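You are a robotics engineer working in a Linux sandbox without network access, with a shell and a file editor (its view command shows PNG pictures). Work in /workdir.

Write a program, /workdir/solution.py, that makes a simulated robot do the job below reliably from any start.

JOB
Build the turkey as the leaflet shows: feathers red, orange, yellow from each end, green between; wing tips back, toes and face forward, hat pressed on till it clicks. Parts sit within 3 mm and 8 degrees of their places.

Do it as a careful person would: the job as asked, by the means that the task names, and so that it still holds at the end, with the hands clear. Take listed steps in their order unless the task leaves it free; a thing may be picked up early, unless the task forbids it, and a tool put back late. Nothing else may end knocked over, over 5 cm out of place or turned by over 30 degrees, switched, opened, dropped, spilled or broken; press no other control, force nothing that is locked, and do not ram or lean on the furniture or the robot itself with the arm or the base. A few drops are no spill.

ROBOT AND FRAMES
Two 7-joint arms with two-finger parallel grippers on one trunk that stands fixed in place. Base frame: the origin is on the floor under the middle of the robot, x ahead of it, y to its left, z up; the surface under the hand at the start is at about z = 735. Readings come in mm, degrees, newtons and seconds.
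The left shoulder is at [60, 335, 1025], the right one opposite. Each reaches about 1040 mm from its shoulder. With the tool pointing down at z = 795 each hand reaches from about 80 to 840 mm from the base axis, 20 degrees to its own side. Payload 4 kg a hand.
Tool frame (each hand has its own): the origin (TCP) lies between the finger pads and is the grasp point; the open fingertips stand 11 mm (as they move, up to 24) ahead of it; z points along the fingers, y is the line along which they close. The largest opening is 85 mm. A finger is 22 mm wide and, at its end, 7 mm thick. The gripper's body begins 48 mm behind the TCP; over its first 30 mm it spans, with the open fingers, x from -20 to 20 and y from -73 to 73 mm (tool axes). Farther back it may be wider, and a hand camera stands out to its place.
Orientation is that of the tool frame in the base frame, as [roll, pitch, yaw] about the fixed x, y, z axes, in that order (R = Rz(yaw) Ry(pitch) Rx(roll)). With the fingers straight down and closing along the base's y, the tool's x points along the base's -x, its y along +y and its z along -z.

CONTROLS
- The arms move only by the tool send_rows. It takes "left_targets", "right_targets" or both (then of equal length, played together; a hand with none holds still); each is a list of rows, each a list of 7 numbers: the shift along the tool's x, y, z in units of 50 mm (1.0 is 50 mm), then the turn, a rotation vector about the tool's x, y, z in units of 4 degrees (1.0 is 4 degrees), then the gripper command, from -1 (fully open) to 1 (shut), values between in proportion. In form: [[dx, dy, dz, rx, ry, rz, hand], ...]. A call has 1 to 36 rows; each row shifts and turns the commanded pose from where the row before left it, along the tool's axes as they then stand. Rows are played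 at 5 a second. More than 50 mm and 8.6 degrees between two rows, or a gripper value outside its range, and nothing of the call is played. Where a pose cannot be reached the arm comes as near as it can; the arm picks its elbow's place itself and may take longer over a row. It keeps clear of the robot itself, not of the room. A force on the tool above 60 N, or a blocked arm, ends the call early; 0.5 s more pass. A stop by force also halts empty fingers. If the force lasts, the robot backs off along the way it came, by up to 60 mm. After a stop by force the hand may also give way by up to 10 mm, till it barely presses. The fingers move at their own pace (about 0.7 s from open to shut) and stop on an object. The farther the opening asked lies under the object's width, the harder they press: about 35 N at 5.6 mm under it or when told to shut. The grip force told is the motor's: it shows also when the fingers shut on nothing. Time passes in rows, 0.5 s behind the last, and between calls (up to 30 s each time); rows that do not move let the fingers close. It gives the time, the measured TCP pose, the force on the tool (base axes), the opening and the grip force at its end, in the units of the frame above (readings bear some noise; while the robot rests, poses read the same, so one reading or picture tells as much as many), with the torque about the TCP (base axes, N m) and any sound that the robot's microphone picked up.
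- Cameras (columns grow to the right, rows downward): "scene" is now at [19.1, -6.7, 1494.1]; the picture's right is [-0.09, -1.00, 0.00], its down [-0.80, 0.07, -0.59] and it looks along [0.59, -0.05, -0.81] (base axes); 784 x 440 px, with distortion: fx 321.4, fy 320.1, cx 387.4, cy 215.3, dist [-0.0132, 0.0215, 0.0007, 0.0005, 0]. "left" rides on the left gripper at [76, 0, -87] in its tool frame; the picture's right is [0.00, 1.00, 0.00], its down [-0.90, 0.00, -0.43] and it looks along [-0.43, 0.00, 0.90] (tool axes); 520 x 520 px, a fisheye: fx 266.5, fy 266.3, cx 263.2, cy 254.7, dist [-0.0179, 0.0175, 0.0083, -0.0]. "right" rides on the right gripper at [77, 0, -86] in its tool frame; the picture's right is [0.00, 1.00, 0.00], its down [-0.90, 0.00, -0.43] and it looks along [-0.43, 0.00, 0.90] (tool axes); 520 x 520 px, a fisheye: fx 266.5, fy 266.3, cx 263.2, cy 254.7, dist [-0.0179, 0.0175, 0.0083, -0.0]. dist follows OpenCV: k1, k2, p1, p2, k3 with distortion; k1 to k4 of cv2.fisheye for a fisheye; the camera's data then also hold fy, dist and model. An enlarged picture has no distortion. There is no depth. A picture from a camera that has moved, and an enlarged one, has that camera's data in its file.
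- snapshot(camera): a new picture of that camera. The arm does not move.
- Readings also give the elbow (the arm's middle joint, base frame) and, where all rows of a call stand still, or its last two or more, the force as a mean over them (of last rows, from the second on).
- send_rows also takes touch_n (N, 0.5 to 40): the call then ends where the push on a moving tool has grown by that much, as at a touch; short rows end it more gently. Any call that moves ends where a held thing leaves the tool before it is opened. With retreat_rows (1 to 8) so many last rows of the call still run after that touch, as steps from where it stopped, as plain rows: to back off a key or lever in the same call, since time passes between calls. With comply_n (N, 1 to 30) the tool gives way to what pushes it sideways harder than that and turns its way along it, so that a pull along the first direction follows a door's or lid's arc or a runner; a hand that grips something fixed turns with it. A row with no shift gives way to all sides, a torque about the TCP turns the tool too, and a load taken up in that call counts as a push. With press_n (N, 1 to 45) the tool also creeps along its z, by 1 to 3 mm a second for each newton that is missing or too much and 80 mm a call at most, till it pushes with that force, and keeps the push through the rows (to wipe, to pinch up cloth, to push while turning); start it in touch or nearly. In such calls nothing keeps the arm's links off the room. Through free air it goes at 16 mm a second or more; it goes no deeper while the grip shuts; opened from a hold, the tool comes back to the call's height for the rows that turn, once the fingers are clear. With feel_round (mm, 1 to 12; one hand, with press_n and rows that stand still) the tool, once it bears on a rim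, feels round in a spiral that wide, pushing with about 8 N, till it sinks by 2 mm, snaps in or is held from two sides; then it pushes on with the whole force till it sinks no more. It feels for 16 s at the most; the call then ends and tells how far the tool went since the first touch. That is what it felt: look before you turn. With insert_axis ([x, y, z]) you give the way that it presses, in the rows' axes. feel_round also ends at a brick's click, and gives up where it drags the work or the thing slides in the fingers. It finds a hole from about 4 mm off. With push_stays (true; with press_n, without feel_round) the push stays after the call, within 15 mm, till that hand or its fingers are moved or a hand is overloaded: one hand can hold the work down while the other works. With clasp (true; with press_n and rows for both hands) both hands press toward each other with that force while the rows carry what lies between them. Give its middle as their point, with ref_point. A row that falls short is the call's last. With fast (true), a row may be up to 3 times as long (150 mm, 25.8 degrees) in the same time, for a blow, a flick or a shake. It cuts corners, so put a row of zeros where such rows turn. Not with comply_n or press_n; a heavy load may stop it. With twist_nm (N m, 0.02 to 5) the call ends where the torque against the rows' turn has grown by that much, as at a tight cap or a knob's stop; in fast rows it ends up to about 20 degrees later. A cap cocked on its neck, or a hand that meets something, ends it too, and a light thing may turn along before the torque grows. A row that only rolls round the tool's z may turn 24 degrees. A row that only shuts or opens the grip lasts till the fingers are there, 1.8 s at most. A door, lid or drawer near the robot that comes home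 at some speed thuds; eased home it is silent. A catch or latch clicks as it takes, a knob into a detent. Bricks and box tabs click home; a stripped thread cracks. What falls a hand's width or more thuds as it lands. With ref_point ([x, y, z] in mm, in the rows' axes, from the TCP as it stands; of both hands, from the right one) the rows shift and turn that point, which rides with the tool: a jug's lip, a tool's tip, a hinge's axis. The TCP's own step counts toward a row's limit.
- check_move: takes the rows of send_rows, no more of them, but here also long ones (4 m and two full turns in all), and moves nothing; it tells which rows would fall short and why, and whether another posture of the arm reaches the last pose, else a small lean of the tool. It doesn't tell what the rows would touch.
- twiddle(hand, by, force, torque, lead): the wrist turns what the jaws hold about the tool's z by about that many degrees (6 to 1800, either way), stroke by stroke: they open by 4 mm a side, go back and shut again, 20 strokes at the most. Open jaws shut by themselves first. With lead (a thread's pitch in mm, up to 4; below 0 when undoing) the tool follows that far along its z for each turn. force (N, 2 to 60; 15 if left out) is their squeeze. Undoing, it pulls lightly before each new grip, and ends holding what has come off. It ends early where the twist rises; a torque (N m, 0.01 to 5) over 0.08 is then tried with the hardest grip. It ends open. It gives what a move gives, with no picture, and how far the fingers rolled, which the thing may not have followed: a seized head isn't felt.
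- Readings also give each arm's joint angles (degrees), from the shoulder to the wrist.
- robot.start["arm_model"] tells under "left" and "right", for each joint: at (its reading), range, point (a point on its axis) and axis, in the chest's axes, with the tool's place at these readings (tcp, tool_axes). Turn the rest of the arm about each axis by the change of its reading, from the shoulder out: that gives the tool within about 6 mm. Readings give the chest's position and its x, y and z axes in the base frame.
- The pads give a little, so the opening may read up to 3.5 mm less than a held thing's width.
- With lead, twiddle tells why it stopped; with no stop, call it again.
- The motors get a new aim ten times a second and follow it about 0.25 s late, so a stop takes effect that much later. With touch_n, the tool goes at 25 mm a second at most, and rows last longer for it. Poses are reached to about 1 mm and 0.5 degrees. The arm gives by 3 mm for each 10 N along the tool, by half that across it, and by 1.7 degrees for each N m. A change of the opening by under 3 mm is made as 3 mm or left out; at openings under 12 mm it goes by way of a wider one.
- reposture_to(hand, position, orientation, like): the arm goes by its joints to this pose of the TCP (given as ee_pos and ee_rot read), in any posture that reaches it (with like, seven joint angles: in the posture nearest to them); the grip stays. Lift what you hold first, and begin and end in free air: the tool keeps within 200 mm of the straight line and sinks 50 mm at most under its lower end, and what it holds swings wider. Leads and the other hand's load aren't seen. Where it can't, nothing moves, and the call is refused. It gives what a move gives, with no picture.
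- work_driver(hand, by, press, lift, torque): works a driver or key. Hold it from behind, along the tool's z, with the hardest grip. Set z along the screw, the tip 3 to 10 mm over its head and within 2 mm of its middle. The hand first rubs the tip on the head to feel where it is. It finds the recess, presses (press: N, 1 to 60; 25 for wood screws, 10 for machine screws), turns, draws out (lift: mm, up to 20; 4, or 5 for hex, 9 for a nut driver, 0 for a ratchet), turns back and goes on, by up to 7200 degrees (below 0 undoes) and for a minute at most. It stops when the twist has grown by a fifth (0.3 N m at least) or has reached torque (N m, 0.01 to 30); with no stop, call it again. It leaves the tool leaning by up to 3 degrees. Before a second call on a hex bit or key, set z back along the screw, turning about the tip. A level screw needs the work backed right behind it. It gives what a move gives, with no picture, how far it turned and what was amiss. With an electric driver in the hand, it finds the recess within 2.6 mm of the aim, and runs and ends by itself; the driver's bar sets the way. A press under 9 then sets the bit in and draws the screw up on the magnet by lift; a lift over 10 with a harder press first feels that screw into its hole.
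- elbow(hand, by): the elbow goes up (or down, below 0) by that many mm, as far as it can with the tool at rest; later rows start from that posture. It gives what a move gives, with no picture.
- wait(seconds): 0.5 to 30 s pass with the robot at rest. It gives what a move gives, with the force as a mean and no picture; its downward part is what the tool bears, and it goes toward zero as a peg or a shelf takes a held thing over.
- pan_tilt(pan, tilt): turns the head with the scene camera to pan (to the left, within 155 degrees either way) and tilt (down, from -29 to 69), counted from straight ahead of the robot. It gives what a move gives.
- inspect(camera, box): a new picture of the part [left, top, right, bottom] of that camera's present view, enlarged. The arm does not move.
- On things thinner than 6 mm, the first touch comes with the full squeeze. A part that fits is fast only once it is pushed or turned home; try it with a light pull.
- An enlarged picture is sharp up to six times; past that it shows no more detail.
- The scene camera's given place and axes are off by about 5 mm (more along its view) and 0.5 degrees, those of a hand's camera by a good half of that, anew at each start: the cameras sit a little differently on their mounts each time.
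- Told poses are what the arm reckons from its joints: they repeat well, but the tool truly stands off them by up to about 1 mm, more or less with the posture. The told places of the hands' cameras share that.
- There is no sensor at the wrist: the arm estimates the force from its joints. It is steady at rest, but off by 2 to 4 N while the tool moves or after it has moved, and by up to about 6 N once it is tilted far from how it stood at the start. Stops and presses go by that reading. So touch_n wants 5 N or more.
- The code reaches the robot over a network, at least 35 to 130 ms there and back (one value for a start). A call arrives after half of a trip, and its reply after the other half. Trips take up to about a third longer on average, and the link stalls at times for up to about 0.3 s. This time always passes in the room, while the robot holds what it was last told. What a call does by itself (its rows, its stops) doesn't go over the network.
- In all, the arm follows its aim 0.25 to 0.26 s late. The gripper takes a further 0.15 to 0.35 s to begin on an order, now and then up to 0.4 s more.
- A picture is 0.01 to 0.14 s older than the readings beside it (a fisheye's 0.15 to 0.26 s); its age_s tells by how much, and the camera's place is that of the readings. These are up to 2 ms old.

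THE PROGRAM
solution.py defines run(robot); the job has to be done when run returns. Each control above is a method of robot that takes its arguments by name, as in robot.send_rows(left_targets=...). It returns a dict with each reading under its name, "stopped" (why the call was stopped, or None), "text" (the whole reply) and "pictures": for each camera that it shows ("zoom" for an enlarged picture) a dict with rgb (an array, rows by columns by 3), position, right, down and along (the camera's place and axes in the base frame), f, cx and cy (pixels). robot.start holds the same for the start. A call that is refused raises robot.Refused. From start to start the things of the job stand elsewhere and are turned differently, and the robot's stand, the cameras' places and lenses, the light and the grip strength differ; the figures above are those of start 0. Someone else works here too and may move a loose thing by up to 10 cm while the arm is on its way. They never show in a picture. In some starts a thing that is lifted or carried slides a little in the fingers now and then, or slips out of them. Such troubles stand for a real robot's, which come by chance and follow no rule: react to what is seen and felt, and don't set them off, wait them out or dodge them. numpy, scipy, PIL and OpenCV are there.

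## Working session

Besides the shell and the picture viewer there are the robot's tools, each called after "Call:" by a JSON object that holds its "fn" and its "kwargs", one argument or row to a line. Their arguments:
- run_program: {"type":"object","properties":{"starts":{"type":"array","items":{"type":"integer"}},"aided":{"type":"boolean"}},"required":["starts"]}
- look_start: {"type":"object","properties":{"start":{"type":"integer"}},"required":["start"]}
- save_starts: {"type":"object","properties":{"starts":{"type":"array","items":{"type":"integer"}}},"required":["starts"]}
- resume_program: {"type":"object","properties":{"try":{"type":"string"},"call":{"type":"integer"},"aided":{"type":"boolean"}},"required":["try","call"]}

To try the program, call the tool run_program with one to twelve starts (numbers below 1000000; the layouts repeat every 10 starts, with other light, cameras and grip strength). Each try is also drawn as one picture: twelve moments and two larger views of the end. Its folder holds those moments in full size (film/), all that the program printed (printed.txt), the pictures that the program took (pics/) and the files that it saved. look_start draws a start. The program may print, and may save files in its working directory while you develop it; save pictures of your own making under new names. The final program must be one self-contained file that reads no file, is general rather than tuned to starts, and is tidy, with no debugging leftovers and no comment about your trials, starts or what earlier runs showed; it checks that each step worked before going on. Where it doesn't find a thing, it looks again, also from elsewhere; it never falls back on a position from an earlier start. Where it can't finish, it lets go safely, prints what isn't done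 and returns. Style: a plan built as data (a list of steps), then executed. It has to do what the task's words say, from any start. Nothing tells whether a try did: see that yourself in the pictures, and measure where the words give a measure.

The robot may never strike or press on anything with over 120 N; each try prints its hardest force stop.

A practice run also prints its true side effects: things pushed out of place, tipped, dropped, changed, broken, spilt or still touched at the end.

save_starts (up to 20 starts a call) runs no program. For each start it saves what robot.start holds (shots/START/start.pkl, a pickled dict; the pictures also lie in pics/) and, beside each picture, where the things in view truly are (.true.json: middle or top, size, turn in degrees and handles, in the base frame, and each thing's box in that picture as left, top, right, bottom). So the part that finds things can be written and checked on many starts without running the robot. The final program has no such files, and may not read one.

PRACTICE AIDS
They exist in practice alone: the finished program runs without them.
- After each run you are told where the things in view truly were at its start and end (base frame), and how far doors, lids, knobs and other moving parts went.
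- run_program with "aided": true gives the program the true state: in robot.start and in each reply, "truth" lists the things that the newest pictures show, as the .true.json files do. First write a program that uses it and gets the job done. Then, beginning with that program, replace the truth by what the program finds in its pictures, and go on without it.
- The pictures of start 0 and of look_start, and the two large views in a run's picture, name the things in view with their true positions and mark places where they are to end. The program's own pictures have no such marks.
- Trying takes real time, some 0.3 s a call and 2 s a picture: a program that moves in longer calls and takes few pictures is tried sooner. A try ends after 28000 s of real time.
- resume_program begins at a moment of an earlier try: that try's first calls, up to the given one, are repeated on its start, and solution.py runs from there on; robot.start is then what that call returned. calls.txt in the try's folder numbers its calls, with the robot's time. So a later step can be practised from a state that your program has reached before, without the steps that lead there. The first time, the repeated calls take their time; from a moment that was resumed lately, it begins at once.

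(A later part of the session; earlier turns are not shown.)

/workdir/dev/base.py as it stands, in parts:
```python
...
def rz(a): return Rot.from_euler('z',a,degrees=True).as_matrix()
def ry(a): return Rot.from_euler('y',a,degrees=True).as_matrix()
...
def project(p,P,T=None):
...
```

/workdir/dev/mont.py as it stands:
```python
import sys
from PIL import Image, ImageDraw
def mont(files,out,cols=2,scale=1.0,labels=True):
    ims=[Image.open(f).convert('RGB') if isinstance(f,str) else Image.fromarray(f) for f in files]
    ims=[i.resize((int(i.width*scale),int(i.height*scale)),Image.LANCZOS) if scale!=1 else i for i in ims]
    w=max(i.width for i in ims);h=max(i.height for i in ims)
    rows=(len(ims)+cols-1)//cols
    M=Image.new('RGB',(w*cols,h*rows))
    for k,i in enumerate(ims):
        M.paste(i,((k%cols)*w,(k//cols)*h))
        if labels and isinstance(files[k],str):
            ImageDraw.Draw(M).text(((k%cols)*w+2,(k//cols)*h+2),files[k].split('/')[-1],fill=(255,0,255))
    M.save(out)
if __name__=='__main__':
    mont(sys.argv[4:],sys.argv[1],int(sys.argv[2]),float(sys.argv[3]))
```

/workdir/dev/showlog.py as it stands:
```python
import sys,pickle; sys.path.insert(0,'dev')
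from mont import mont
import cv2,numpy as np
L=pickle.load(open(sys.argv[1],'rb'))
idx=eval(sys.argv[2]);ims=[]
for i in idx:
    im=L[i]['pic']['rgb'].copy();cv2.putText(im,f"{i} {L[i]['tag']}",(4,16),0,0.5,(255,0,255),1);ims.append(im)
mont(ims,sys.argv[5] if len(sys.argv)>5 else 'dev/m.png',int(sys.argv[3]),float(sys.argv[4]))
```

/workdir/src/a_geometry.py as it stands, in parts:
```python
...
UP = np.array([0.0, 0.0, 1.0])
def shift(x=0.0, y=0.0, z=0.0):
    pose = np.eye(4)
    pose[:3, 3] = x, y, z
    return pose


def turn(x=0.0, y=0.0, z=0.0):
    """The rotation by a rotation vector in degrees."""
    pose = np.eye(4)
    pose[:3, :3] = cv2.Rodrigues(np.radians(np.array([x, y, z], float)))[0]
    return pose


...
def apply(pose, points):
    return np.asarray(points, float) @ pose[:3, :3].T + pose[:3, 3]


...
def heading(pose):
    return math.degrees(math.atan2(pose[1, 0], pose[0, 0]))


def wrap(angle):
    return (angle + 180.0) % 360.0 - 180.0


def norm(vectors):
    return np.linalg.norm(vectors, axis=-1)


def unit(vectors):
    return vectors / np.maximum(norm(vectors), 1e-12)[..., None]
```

View /workdir/dev/m.png

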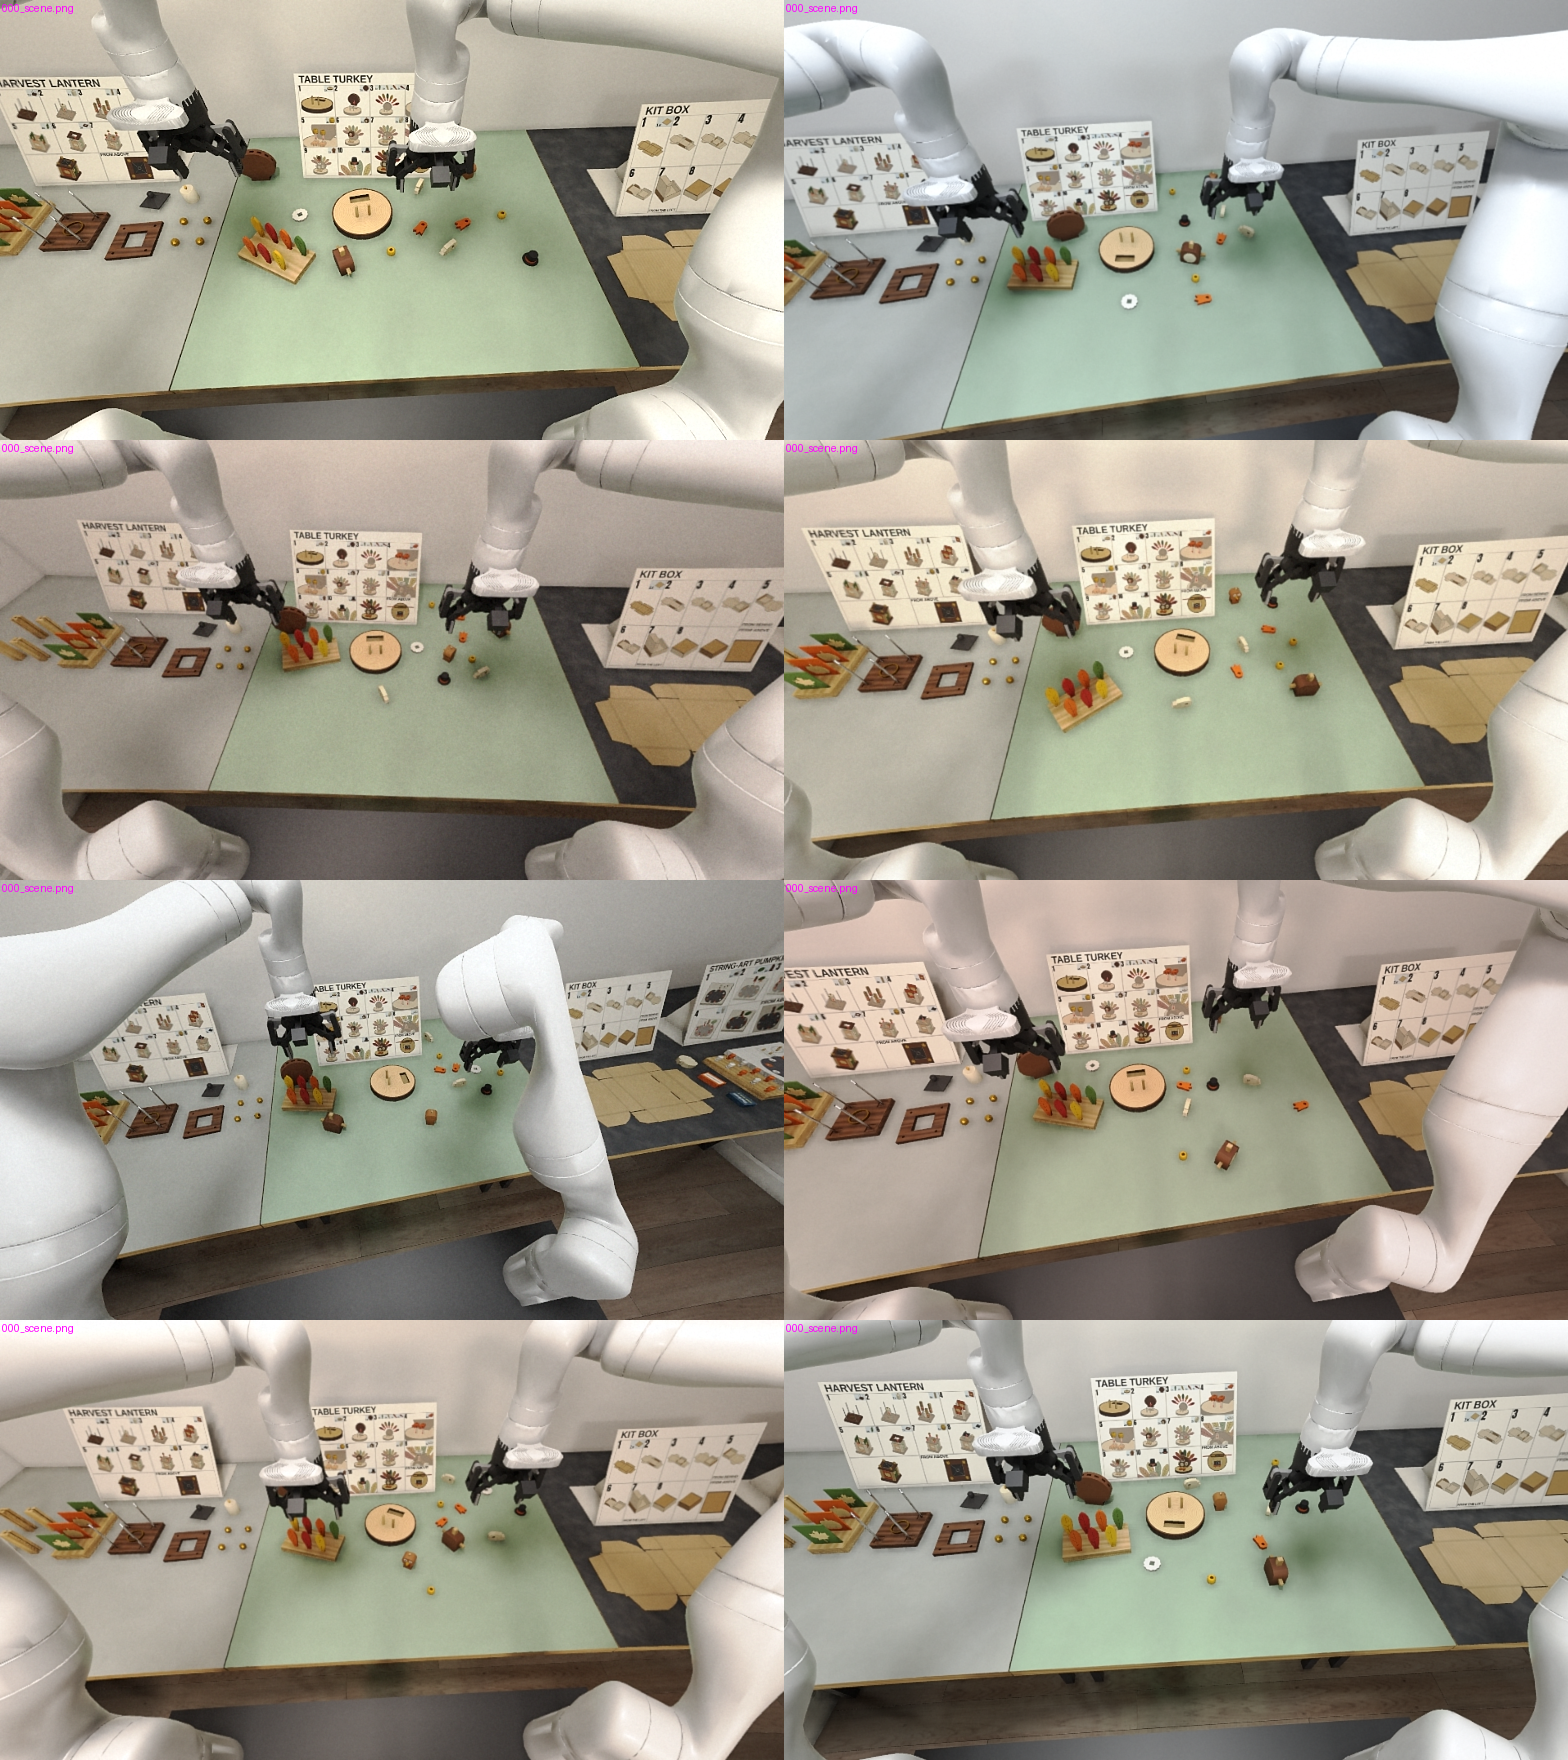

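```bash
cd /workdir && python3 - <<'E'
import pickle,json,numpy as np
s=pickle.load(open('shots/0/start.pkl','rb'))
print(s.keys())
print(json.dumps(s['arm_model']))
for n in range(20):
    s=pickle.load(open(f'shots/{n}/start.pkl','rb'))
    d=json.load(open(f'shots/{n}/pics/000_scene.true.json'))
    lg=[t for t in d['things'] if t['name']=='log slice']
    p=s['pictures']['scene']
    print(n,[(t['centre'],t['yaw'],t['foot_top_z']) for t in lg],s['chest position'],s['head pan, tilt'],np.round(p['position']),round(p['f']),s['left_ee_pos'],s['right_ee_pos'])
E
cat runs/007_start0/calls.txt | head -20 | cut -c1-250
```

```text
dict_keys(['stopped', 'text', 'time_s', 'left_ee_pos', 'left_ee_rot', 'left_contact_force', 'left_moment', 'left_width', 'left_finger_force', 'left_joint angles', 'left_elbow', 'right_ee_pos', 'right_ee_rot', 'right_contact_force', 'right_moment', 'right_width', 'right_finger_force', 'right_joint angles', 'right_elbow', 'chest position', 'chest axes', 'head pan, tilt', 'pictures', 'arm_model'])
{"left": {"at": [3.79, 34.85, -34.59, 77.17, 19.72, 73.95, 141.05], "range": [[-175.0, 175.0], [-126.0, 126.0], [-175.0, 175.0], [2.0, 145.0], [-175.0, 175.0], [-117.0, 117.0], [-175.0, 175.0]], "point": [[60.0, 330.0, -128.4], [60.4, 335.4, 0.0], [180.7, 333.8, 172.6], [297.4, 320.8, 347.4], [449.8, 189.8, 291.8], [528.9, 125.7, 262.5], [528.8, 125.5, 95.1]], "axis": [[0.0, 0.0, -1.0], [0.0661, 0.9978, 0.0], [0.5702, -0.0378, 0.8206], [0.5193, 0.7907, -0.3244], [0.7473, -0.6042, -0.2765], [0.6287, 0.7776, -0.0001], [-0.0001, 0.0, -1.0]], "slides": [false, false, false, false, false, false, false], "tcp": [528.7, 125.5, -47.0], "tool_axes": [[-1.0, 0.0001, 0.0001], [0.0001, 1.0, 0.0], [-0.0001, 0.0, -1.0]]}, "right": {"at": [-44.64, 35.9, -85.67, 89.34, 35.79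, 87.92, 138.59], "range": [[-175.0, 175.0], [-126.0, 126.0], [-175.0, 175.0], [2.0, 145.0], [-175.0, 175.0], [-117.0, 117.0], [-175.0, 175.0]], "point": [[60.0, -330.0, -128.4], [56.2, -333.8, 0.0], [139.5, -425.0, 170.4], [224.0, -507.8, 344.6], [376.7, -365.9, 341.0], [456.0, -295.6, 337.3], [456.0, -295.3, 169.8]], "axis": [[0.0, 0.0, 1.0], [0.7027, 0.7115, 0.0], [-0.4172, 0.412, -0.81], [-0.5217, 0.6213, 0.5847], [-0.7489, -0.6617, 0.035], [-0.6621, 0.7494, 0.0004], [-0.0007, -0.0011, 1.0]], "slides": [false, false, false, false, false, false, false], "tcp": [456.1, -295.2, 27.8], "tool_axes": [[-1.0, -0.0009, -0.0007], [-0.0009, 1.0, 0.0011], [0.0007, 0.0011, -1.0]]}}
0 [([613.0, -93.0, 768.0], -92.0, [735.0, 801.0])] [0.0, 0.2, 1024.7] [-5.1, 53.8] [  19.   -7. 1494.] 321 [528.9, 125.5, 977.7] [455.9, -295.4, 1052.6]
1 [([632.0, 39.0, 768.0], -80.0, [735.0, 801.0])] [-0.1, -0.1, 1024.7] [-2.2, 50.9] [  22.   -3. 1498.] 343 [464.7, 281.4, 1084.2] [449.9, -94.4, 1044.9]
2 [([668.0, 42.0, 768.0], 82.0, [735.0, 801.0])] [-0.1, -0.1, 1024.8] [-7.1, 44.4] [  28.  -10. 1507.] 321 [472.7, 267.9, 1062.3] [502.2, -206.6, 1034.1]
3 [([630.0, 51.0, 768.0], -85.0, [735.0, 801.0])] [-0.1, -0.1, 1024.8] [1.9, 51.7] [  22.    2. 1497.] 298 [460.9, 288.1, 1054.3] [430.8, -160.7, 1073.8]
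4 [([623.0, -74.0, 768.0], -109.0, [735.0, 801.0])] [-0.1, 0.1, 1025.0] [-4.5, 51.5] [  22.   -6. 1497.] 321 [414.9, 197.9, 1080.0] [477.3, -260.7, 1078.9]
5 [([718.0, -160.0, 768.0], -176.0, [735.0, 801.0])] [-0.1, -0.0, 1024.9] [-11.1, 49.1] [  23.  -15. 1500.] 278 [539.1, 69.3, 1086.9] [508.7, -364.3, 989.7]
6 [([605.0, -3.0, 768.0], -89.0, [735.0, 801.0])] [-0.0, -0.0, 1024.8] [-8.1, 53.7] [  19.  -10. 1494.] 316 [422.3, 182.7, 1067.9] [496.0, -222.2, 1054.9]
7 [([674.0, -44.0, 768.0], -116.0, [735.0, 801.0])] [0.0, -0.1, 1024.8] [-3.5, 51.1] [  22.   -5. 1498.] 303 [442.9, 123.7, 1054.1] [478.4, -258.7, 1043.7]
8 [([715.0, -49.0, 768.0], 83.0, [735.0, 801.0])] [0.1, -0.1, 1024.8] [-3.3, 50.4] [  23.   -4. 1499.] 359 [505.3, 199.9, 1049.0] [474.7, -264.7, 1013.4]
9 [([582.0, 61.0, 768.0], -87.0, [735.0, 801.0])] [0.2, 0.0, 1024.9] [4.0, 51.7] [  21.    5. 1497.] 289 [515.5, 350.7, 990.7] [519.6, -158.6, 985.4]
10 [([613.0, -93.0, 768.0], -92.0, [735.0, 801.0])] [0.0, 0.3, 1024.6] [-9.9, 53.1] [  19.  -13. 1495.] 360 [452.6, 80.8, 1076.6] [479.6, -403.8, 1046.8]
11 [([632.0, 39.0, 768.0], -80.0, [735.0, 801.0])] [0.1, -0.1, 1024.8] [-1.6, 51.9] [  21.   -2. 1497.] 307 [500.3, 338.1, 987.9] [516.5, -170.4, 992.2]
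12 [([668.0, 42.0, 768.0], 82.0, [735.0, 801.0])] [0.0, 0.1, 1024.9] [1.0, 49.6] [2.4e+01 1.0e+00 1.5e+03] 300 [480.8, 251.9, 1078.1] [441.7, -127.1, 1051.9]
13 [([630.0, 51.0, 768.0], -85.0, [735.0, 801.0])] [0.0, 0.0, 1024.8] [2.4, 51.2] [  22.    3. 1498.] 294 [530.3, 334.9, 1016.1] [435.5, -146.8, 1070.6]
14 [([623.0, -74.0, 768.0], -109.0, [735.0, 801.0])] [-0.1, -0.0, 1025.0] [-7.9, 52.0] [  20.  -11. 1496.] 372 [500.2, 213.0, 1043.0] [420.6, -185.9, 1076.3]
15 [([718.0, -160.0, 768.0], -176.0, [735.0, 801.0])] [0.0, 0.0, 1024.8] [-14.1, 43.1] [  27.  -21. 1509.] 309 [463.3, 579.3, 1064.2] [468.9, -274.6, 1022.5]
16 [([605.0, -3.0, 768.0], -89.0, [735.0, 801.0])] [-0.0, -0.0, 1024.8] [-9.6, 53.1] [  19.  -13. 1495.] 342 [476.0, 262.8, 1068.4] [483.1, -250.1, 1056.2]
17 [([674.0, -44.0, 768.0], -116.0, [735.0, 801.0])] [-0.3, -0.0, 1024.6] [-6.0, 51.0] [  22.   -8. 1498.] 343 [506.5, 196.6, 1027.5] [482.2, -250.2, 1067.7]
18 [([715.0, -49.0, 768.0], 83.0, [735.0, 801.0])] [0.1, -0.1, 1024.7] [-10.0, 50.4] [  22.  -14. 1499.] 312 [486.6, 242.0, 1057.2] [475.2, -264.8, 1042.4]
19 [([582.0, 61.0, 768.0], -87.0, [735.0, 801.0])] [-0.1, -0.1, 1024.8] [5.6, 51.5] [  21.    8. 1497.] 346 [522.0, 369.1, 1031.5] [505.5, -200.0, 1020.1]
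1 2.1 s send_rows
2 3.4 s send_rows
3 4.5 s wait
4 5.5 s wait
5 6.6 s wait
6 7.3 s send_rows
7 8.1 s send_rows
8 8.8 s send_rows
9 9.6 s send_rows
10 10.3 s send_rows
11 11.1 s send_rows
12 11.8 s send_rows
13 12.6 s send_rows
14 13.3 s send_rows
15 14.1 s send_rows
16 14.8 s send_rows
17 15.6 s send_rows
18 16.3 s send_rows
19 17.1 s send_rows
20 17.8 s send_rows
```

```bash
cd /workdir && python3 dev/mont.py dev/m.png 2 1.0 runs/004_start0/pics/00{2_scene,3_zoom,4_zoom,5_zoom,6_zoom,7_zoom}.png
```

```text
(no output)
```

View /workdir/dev/m.png

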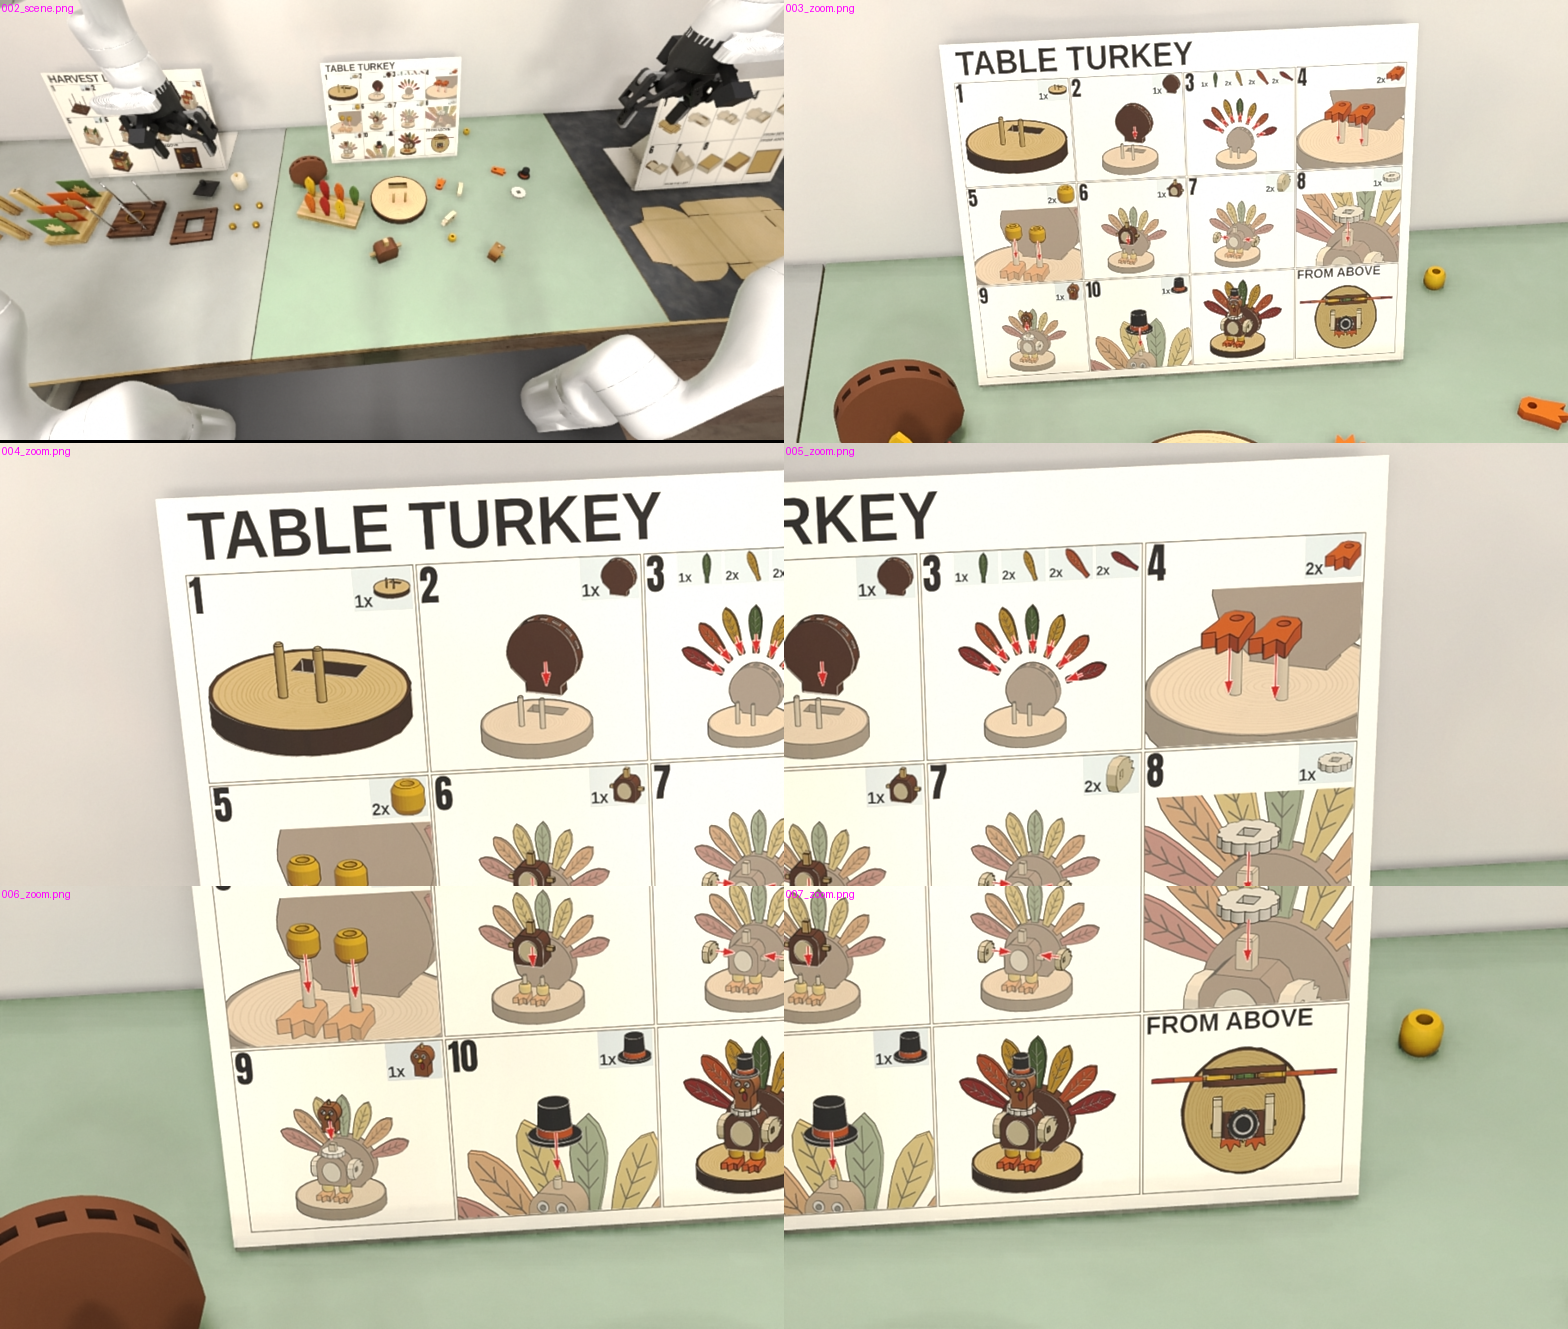

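```bash
cd /workdir && cat > dev/kin0.py <<'E'
import pickle,numpy as np,math,sys
exec(open('src/a_geometry.py').read())
s=pickle.load(open('shots/0/start.pkl','rb'))
def fk(m,q):
    T=np.eye(4);pts=[]
    for a,p,ax,qq in zip(m['at'],m['point'],m['axis'],q):
        pts.append(apply(T,p));T=T@shift(*p)@turn(*(np.array(ax)*(qq-a)))@shift(*-np.array(p))
    E=np.eye(4);E[:3,:3]=np.array(m['tool_axes']).T;E[:3,3]=m['tcp']
    return T@E,np.array(pts)
for f in ['runs/005_start0/log.pkl','runs/006_start0/log.pkl','runs/007_start0/log.pkl']:
    L=pickle.load(open(f,'rb'));last=None
    for l in L:
        h=l['cam']
        if h=='scene' or 'q' not in l: continue
        q=l['q'][h]
        if last is not None and np.abs(np.array(q)-last).max()<25: continue
        last=np.array(q)
        T,P=fk(s['arm_model'][h],q);S=P[1];E=P[3];W=P[5];u=unit(W-S);up=unit(UP-u*u[2]);side=np.cross(up,u)*(1 if h=='left' else -1)
        sw=math.degrees(math.atan2((E-S)@side,(E-S)@up))
        fo=unit(W-E);z=T[:3,2];n=unit(np.cross(fo,z))
        print(h[0],l['T'][h][:3,3].round(),'z',z.round(2),'az',round(wrap(heading(T)-180)),'reach',round(norm(W-S)),'swivel',round(sw),np.round(q),'j6',round(math.degrees(math.acos(fo@z))),'j7',round(math.degrees(math.atan2(n@T[:3,0],n@T[:3,1]))))
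E
python3 dev/kin0.py | head -70
```

```text
r [613. -93. 875.] z [-0. -0. -1.] az 0 reach 625 swivel 54 [ -1.  62. -62.  64.  52.  81. 127.] j6 82 j7 54
r [645. -93. 900.] z [-0.29  0.   -0.96] az 0 reach 735 swivel 67 [ 18.  76. -57.   4.  50. 117. 156.] j6 118 j7 25
r [616. -93. 899.] z [-0.03 -0.01 -1.  ] az 55 reach 642 swivel 97 [  -1.   79. -102.   58.   86.  108.  175.] j6 109 j7 5
r [ 580. -150.  878.] z [ 0.25  0.43 -0.87] az 60 reach 464 swivel 106 [ -32.   90. -111.  102.   91.   81.  169.] j6 82 j7 11
r [433. -39. 863.] z [-0.   -0.01 -1.  ] az 0 reach 500 swivel 78 [ -1.  70. -90.  95.  70.  89.  87.] j6 90 j7 94
r [378. -57. 857.] z [ 0.55  0.18 -0.82] az 18 reach 280 swivel 65 [  6.  61. -84. 137. 103.  85.  52.] j6 86 j7 128
r [450. -86. 861.] z [-0.16  0.47 -0.87] az 108 reach 463 swivel 13 [ -0.  37. -19. 103. 154. -46. 112.] j6 45 j7 -110
r [420.  -2. 857.] z [ 0.13 -0.4  -0.91] az 108 reach 563 swivel -34 [ 78.  52.  46.  82. 168. -69.  71.] j6 69 j7 -69
r [ 526. -227.  826.] z [-0. -0. -1.] az 0 reach 487 swivel -51 [ 51.  55.  68.  99. 125. -67.  34.] j6 66 j7 -34
r [ 494. -251.  820.] z [ 0.41  0.29 -0.86] az 36 reach 311 swivel -22 [ 28.  36.  41. 133.  78. -42. 134.] j6 41 j7 -134
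r [ 507. -200.  820.] z [ 0.24 -0.35 -0.91] az 126 reach 443 swivel -43 [ 69.  51.  60. 108. 150. -38. 125.] j6 37 j7 -124
r [ 466. -225.  813.] z [ 0.    0.01 -1.  ] az 0 reach 425 swivel -62 [ 60.  60.  81. 112. 115. -72.  46.] j6 71 j7 -45
r [ 496. -224.  808.] z [-0.43 -0.   -0.9 ] az 0 reach 579 swivel -59 [ 41.  68.  68.  78. 129. -97.  28.] j6 96 j7 -28
r [ 688. -230.  901.] z [-0.26  0.   -0.97] az 0 reach 735 swivel -54 [  11.   74.   63.    6.  117. -118.   -6.] j6 117 j7 7
r [ 665. -242.  809.] z [ 0.08  0.16 -0.98] az 65 reach 587 swivel -38 [ 27.  57.  48.  76. 125. -66.  95.] j6 65 j7 -94
r [ 410. -320.  838.] z [-0. -0. -1.] az 0 reach 368 swivel -44 [ 50.  43.  74. 123. 128. -56.  54.] j6 55 j7 -53
r [ 382. -349.  826.] z [ 0.35  0.36 -0.86] az 45 reach 256 swivel -14 [ -8.  28.  32. 143.  96. -44. 159.] j6 43 j7 -159
r [ 438. -348.  827.] z [-0.36  0.36 -0.86] az 135 reach 509 swivel -14 [ -2.  45.  20.  94. 153. -74. 170.] j6 74 j7 -169
r [ 387. -296.  830.] z [ 0.31 -0.31 -0.9 ] az 135 reach 274 swivel -29 [ 70.  34.  57. 140. 153. -10. 140.] j6 9 j7 -134
r [ 626. -458.  813.] z [-0.    0.01 -1.  ] az 0 reach 587 swivel -62 [ 18.  67.  72.  76. 117. -80.  52.] j6 79 j7 -51
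r [ 650. -457.  899.] z [-0.35  0.   -0.94] az 0 reach 727 swivel -52 [  -3.   72.   56.   18.  134. -117.   21.] j6 116 j7 -20
r [ 695. -500.  823.] z [-0.    0.01 -1.  ] az 0 reach 665 swivel -50 [  4.  67.  56.  52. 129. -81.  38.] j6 80 j7 -37
r [ 652. -501.  822.] z [ 0.5  -0.   -0.87] az 0 reach 471 swivel -25 [  2.  46.  37. 102.  97. -34.  90.] j6 33 j7 -90
l [595. 105. 919.] z [-0. -0. -1.] az 0 reach 616 swivel 25 [  8.  46. -32.  66.  24.  73. 142.] j6 74 j7 -39
l [519. 132. 905.] z [ 0.54 -0.19 -0.82] az -19 reach 349 swivel 6 [ 14.  22. -15. 125.  98.   9.  78.] j6 10 j7 -101
l [587.  82. 928.] z [ 0.06  0.16 -0.98] az 71 reach 626 swivel 16 [ 21.  45. -20.  64.  25.  77.  66.] j6 77 j7 -115
l [473. 103. 861.] z [ 0.73 -0.25 -0.64] az -19 reach 245 swivel 21 [ 14.  39. -33. 144. 146.  59.  22.] j6 59 j7 -157
l [709. 171. 909.] z [ 0.01  0.01 -1.  ] az 15 reach 696 swivel 32 [  5.  61. -34.  37.  30.  87. 140.] j6 87 j7 -41
l [656. 158. 917.] z [ 0.41  0.11 -0.91] az 15 reach 542 swivel 17 [  8.  39. -26.  86.  46.  48. 110.] j6 48 j7 -71
l [715. 152. 919.] z [-0.04  0.17 -0.98] az 105 reach 735 swivel 61 [ 19.  74. -32.   1.  41. 110.  58.] j6 111 j7 -123
r [433. -38. 785.] z [-0.    0.01 -1.  ] az -72 reach 481 swivel 30 [ 13.  49. -40.  99.  41.  47.  36.] j6 48 j7 146
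l [ 520.   82. 1087.] z [-0.   -0.99 -0.17] az 0 reach 482 swivel 91 [-46.  81. -98.  99.  14.  40. 157.] j6 40 j7 -24
l [ 478.   74. 1068.] z [ 0.42 -0.91 -0.  ] az 25 reach 296 swivel 77 [-52.  75. -85. 135.  33. -21. 138.] j6 20 j7 141
l [ 520.   21. 1173.] z [-0.01 -0.34 -0.94] az 0 reach 670 swivel 47 [ -0.  38. -63.  48.  21.  94. 133.] j6 95 j7 -48
r [ 520.  -60. 1080.] z [-0.    0.97 -0.25] az 0 reach 484 swivel 92 [ -43.   80. -100.   98.   23.   40.  147.] j6 40 j7 35
r [ 401. -325.  765.] z [-0.01 -0.   -1.  ] az -45 reach 349 swivel 29 [-29.  43. -42. 125.  56.  34.  79.] j6 35 j7 102
l [ 521.   68. 1089.] z [ 0.   -0.98 -0.17] az 0 reach 481 swivel 91 [-45.  80. -98.  99.  15.  38. 156.] j6 38 j7 -26
l [ 478.   59. 1072.] z [ 0.42 -0.91  0.  ] az 25 reach 296 swivel 76 [-50.  74. -84. 135.  31. -23. 139.] j6 23 j7 142
l [ 521.    6. 1175.] z [-0.   -0.34 -0.94] az 0 reach 677 swivel 44 [  4.  38. -59.  46.  20.  95. 132.] j6 96 j7 -49
r [ 519.  -60. 1080.] z [-0.    0.97 -0.26] az 0 reach 484 swivel 90 [-43.  79. -99.  98.  21.  40. 148.] j6 40 j7 34
r [ 686. -507.  756.] z [ 0.   -0.01 -1.  ] az 0 reach 653 swivel 69 [-37.  79. -71.  55.  71.  81. 166.] j6 82 j7 15
l [ 521.   56. 1092.] z [ 0.   -0.98 -0.17] az 0 reach 481 swivel 90 [-43.  80. -98.  99.  15.  37. 155.] j6 37 j7 -27
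l [ 478.   48. 1076.] z [ 0.42 -0.91  0.  ] az 25 reach 297 swivel 76 [-47.  74. -85. 134.  27. -25. 142.] j6 24 j7 145
l [ 520.   -5. 1180.] z [-0.   -0.34 -0.94] az 0 reach 682 swivel 44 [  6.  38. -59.  44.  20.  96. 132.] j6 96 j7 -49
r [ 521.  -60. 1080.] z [-0.    0.97 -0.26] az 0 reach 484 swivel 107 [ -40.   89. -111.   98.   43.   47.  131.] j6 48 j7 51
l [710. 171. 827.] z [ 0.01 -0.01 -1.  ] az 105 reach 677 swivel 21 [  6.  63. -22.  46.  20.  74.  52.] j6 74 j7 -129
r [ 520.  -87. 1086.] z [-0.    0.99 -0.17] az 0 reach 482 swivel 107 [ -44.   91. -110.   99.   36.   46.  138.] j6 47 j7 43
r [ 478.  -80. 1067.] z [0.42 0.91 0.  ] az -25 reach 296 swivel 71 [-53.  71. -80. 135.  47. -24. 124.] j6 23 j7 -126
r [ 519.  -25. 1173.] z [-0.    0.35 -0.94] az 0 reach 667 swivel 47 [ -2.  38. -64.  50.  21.  94. 133.] j6 94 j7 49
l [ 519.   60. 1080.] z [ 0.   -0.96 -0.26] az 0 reach 483 swivel 80 [-44.  72. -92.  98.   6.  38. 162.] j6 38 j7 -20
l [552.  75. 818.] z [-0.  0. -1.] az 71 reach 566 swivel 29 [  8.  52. -37.  80.  33.  59.  58.] j6 60 j7 -124
r [ 519.  -79. 1088.] z [ 0.    0.98 -0.17] az 0 reach 480 swivel 92 [-46.  81. -99.  99.  16.  39. 155.] j6 40 j7 27
r [ 477.  -70. 1070.] z [0.42 0.91 0.  ] az -25 reach 295 swivel 76 [-52.  75. -85. 135.  33. -22. 137.] j6 21 j7 -140
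r [ 519.  -15. 1174.] z [-0.01  0.34 -0.94] az 0 reach 672 swivel 45 [  1.  38. -61.  48.  20.  94. 133.] j6 95 j7 48
l [ 520.   60. 1080.] z [ 0.   -0.97 -0.26] az 0 reach 483 swivel 83 [-44.  74. -94.  98.  11.  38. 157.] j6 38 j7 -25
r [595. -95. 790.] z [-0.01 -0.   -1.  ] az -2 reach 594 swivel 39 [  3.  61. -45.  73.  43.  64. 126.] j6 65 j7 54
r [ 500. -200.  900.] z [-0.  0. -1.] az 0 reach 498 swivel 48 [-22.  48. -68.  95.  47.  70. 123.] j6 71 j7 58
r [613. -93. 875.] z [ 0. -0. -1.] az 0 reach 624 swivel 53 [ -0.  61. -61.  64.  51.  80. 128.] j6 81 j7 53
r [552. -93. 869.] z [ 0.5   0.   -0.87] az 0 reach 431 swivel 27 [  6.  40. -43. 109.  80.  44.  80.] j6 45 j7 101
r [586. -67. 869.] z [ 0.25 -0.24 -0.94] az -45 reach 581 swivel 30 [ 18.  51. -38.  76.  53.  70.  68.] j6 71 j7 113
r [ 568. -118.  874.] z [ 0.37  0.21 -0.91] az 30 reach 445 swivel 40 [-16.  46. -59. 106.  70.  38. 130.] j6 39 j7 50
r [378. -57. 857.] z [ 0.54  0.18 -0.82] az 18 reach 282 swivel 30 [ 16.  36. -54. 137. 105.  51.  46.] j6 52 j7 134
r [422.  -7. 869.] z [ 0.11 -0.32 -0.94] az -72 reach 555 swivel 30 [ 31.  48. -39.  82.  43.  78.  28.] j6 79 j7 153
r [450. -34. 874.] z [-0.16 -0.05 -0.99] az -162 reach 563 swivel 18 [ 21.  43. -25.  81.  14.  69. -30.] j6 69 j7 -149
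r [443. -71. 869.] z [-0.11  0.32 -0.94] az 108 reach 467 swivel 8 [ 12.  33. -13. 102. -18.  45. -82.] j6 45 j7 -96
r [ 426. -349.  842.] z [-0.3   0.3  -0.91] az 135 reach 482 swivel 9 [-22.  39. -13.  99.  -6.  63. -30.] j6 63 j7 -148
r [ 428. -299.  842.] z [-0.3  -0.3  -0.91] az -135 reach 489 swivel 20 [ -3.  43. -29.  98.  30.  72.   6.] j6 72 j7 176
r [ 376. -298.  842.] z [ 0.3  -0.29 -0.91] az -45 reach 277 swivel 21 [ -5.  28. -44. 138.  74.  45.  34.] j6 46 j7 146
r [ 366. -309.  900.] z [ 0.45 -0.19 -0.87] az -26 reach 240 swivel 10 [-26.  10. -57. 145.  74.  32.  60.] j6 34 j7 121
r [ 424. -224.  865.] z [ 0.57 -0.   -0.82] az 1 reach 239 swivel 61 [-22.  55. -86. 145. 102.  79.  53.] j6 80 j7 127
```

```bash
cd /workdir && python3 dev/showlog.py runs/007_start0/log.pkl "[0,1,2,3,4,36]" 3 1.0 && python3 - <<'E'
import pickle
L=pickle.load(open('runs/007_start0/log.pkl','rb'))
for i in [0,1,2,3,4,36,37,38]: print(i,L[i]['w'],L[i].get('box'),L[i]['pic']['f'],L[i]['pic']['cx'],L[i]['pic']['cy'],L[i]['pic'].keys())
E
```

```text
0 {'left': 85.2, 'right': 85.2} [112, 180, 410, 478] 301.0 264.8 113.0 dict_keys(['position', 'right', 'down', 'along', 'f', 'cx', 'cy', 'age_s', 'rgb'])
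1 {'left': 85.2, 'right': 50.4} [152, 220, 369, 437] 495.7 267.2 75.1 dict_keys(['position', 'right', 'down', 'along', 'f', 'cx', 'cy', 'age_s', 'rgb'])
2 {'left': 85.2, 'right': 24.4} [180, 248, 342, 410] 725.0 267.3 19.2 dict_keys(['position', 'right', 'down', 'along', 'f', 'cx', 'cy', 'age_s', 'rgb'])
3 {'left': 85.2, 'right': 8.4} [180, 248, 342, 410] 725.0 267.3 19.2 dict_keys(['position', 'right', 'down', 'along', 'f', 'cx', 'cy', 'age_s', 'rgb'])
4 {'left': 85.2, 'right': 0.0} [180, 248, 342, 410] 725.0 267.3 19.2 dict_keys(['position', 'right', 'down', 'along', 'f', 'cx', 'cy', 'age_s', 'rgb'])
36 {'left': 85.2, 'right': 85.2} [116, 178, 415, 477] 300.6 254.5 116.0 dict_keys(['position', 'right', 'down', 'along', 'f', 'cx', 'cy', 'age_s', 'rgb'])
37 {'left': 23.6, 'right': 85.2} [184, 247, 346, 409] 726.0 253.6 22.4 dict_keys(['position', 'right', 'down', 'along', 'f', 'cx', 'cy', 'age_s', 'rgb'])
38 {'left': 0.0, 'right': 85.2} [184, 247, 346, 409] 726.0 253.6 22.4 dict_keys(['position', 'right', 'down', 'along', 'f', 'cx', 'cy', 'age_s', 'rgb'])
```

View /workdir/dev/m.png

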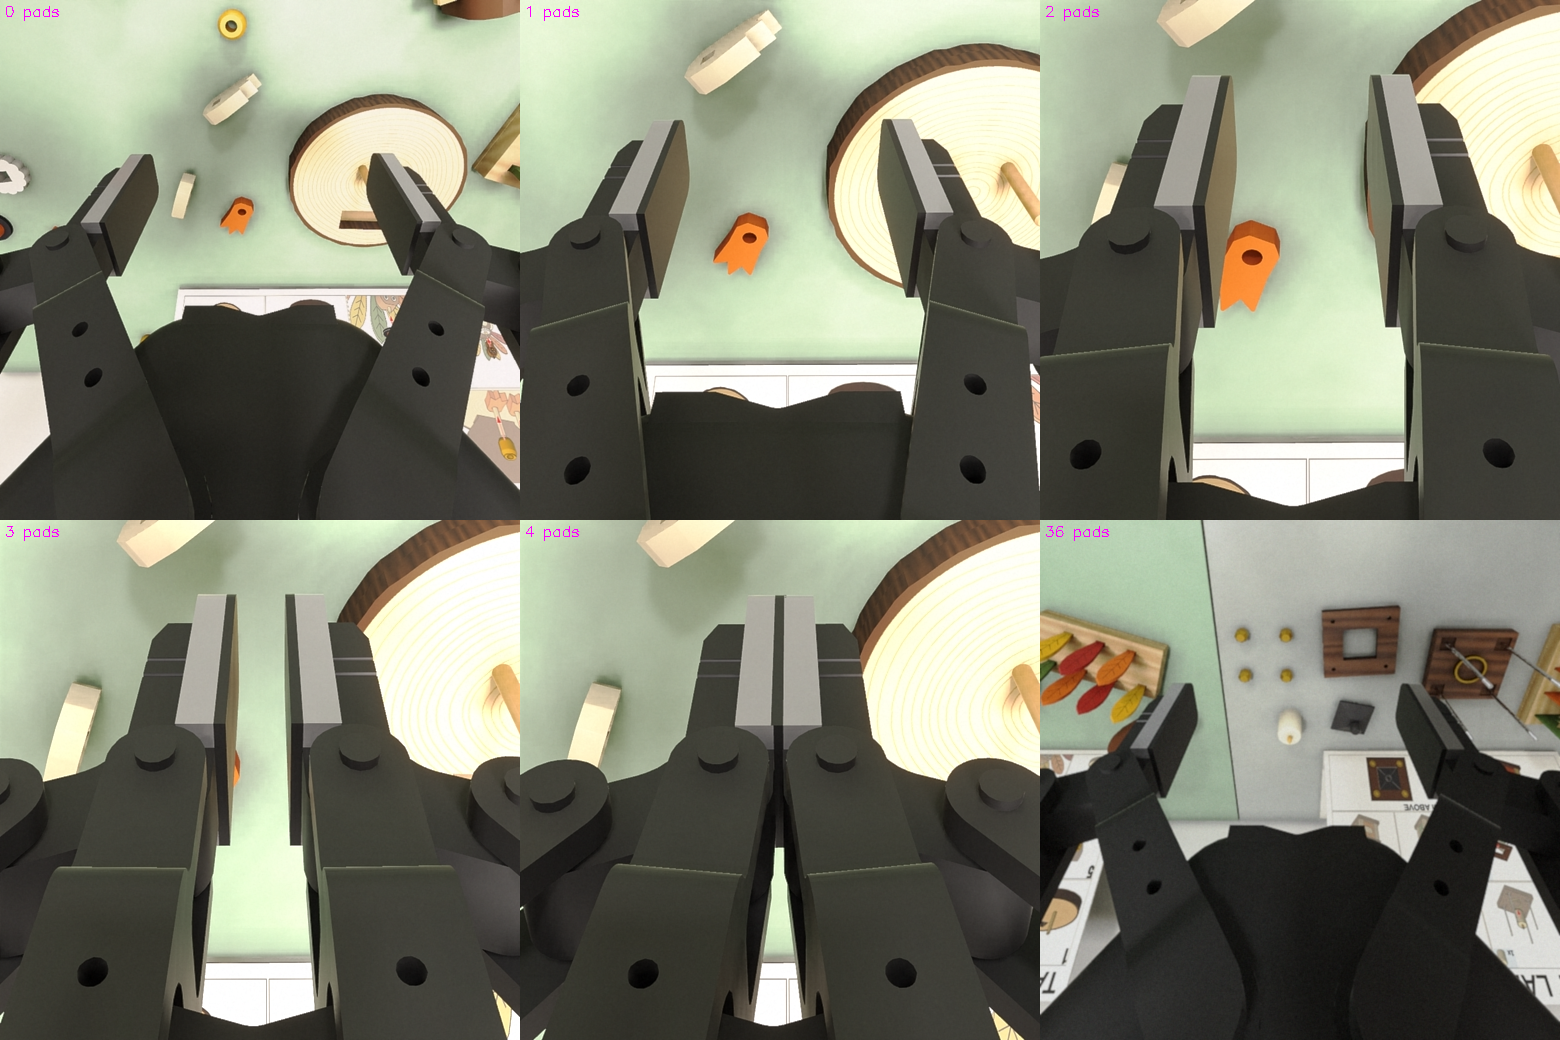

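```bash
cd /workdir && python3 - <<'E'
import json,numpy as np,sys
sys.path.insert(0,'dev')
from base import *
from scipy.optimize import least_squares
def fitcard(p,uv,x0):
    def corners(x):
        X,Y,yaw,w,h,lean=x
        R=rz(yaw)@ry(lean)
        return np.array([X,Y,735])+np.array([[0,w/2,h],[0,-w/2,h],[0,-w/2,0],[0,w/2,0]])@R.T
    r=least_squares(lambda x:(project(p,corners(x))-uv).ravel(),x0)
    print(r.x.round(1),np.abs(r.fun).max().round(2));print(corners(r.x).round())
p=json.load(open('runs/004_start0/pics/003_zoom.json'));print(p)
p.setdefault('model',None)
fitcard(p,np.array([(155.5,44),(634,23),(619,359),(196,385)]),[800,-100,0,400,260,15])
p=json.load(open('runs/004_start0/pics/002_scene.json'));print(p)
fitcard(p,np.array([(41,73),(204,68),(227,170),(88,179)]),[800,500,0,400,260,15])
E
python3 - <<'E'
from PIL import Image
import sys
sys.path.insert(0,'/workdir/dev')
from mont import mont
import numpy as np
ims=[np.array(Image.open(f'/workdir/shots/{n}/pics/000_left.png').convert('RGB')) for n in (1,4,8,15,16,19)]
mont(ims,'/workdir/dev/m.png',3,1.0)
E
```

```text
{'position': [19.1, -6.7, 1494.1], 'right': [-0.0883, -0.9961, 0.0], 'down': [-0.8042, 0.0713, -0.59], 'along': [0.5877, -0.0521, -0.8074], 'f': 1087.2, 'cx': 383.5, 'cy': 563.2, 'age_s': 0.074}
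[ 8.036e+02 -1.020e+02 -1.000e-01  4.221e+02  3.025e+02  2.980e+01] 0.45
[[ 954.  109.  997.]
 [ 954. -313.  997.]
 [ 803. -313.  735.]
 [ 804.  109.  735.]]
{'position': [19.1, -6.7, 1494.1], 'right': [-0.0883, -0.9961, 0.0], 'down': [-0.8042, 0.0713, -0.59], 'along': [0.5877, -0.0521, -0.8074], 'f': 321.4, 'cx': 387.4, 'cy': 215.3, 'fy': 320.1, 'dist': [-0.0132, 0.0215, 0.0007, 0.0005, 0], 'model': 'radial', 'age_s': 0.081}
[8.006e+02 6.649e+02 2.000e-01 4.318e+02 3.050e+02 3.260e+01] 0.62
[[964. 881. 992.]
 [966. 450. 992.]
 [802. 449. 735.]
 [800. 881. 735.]]
```

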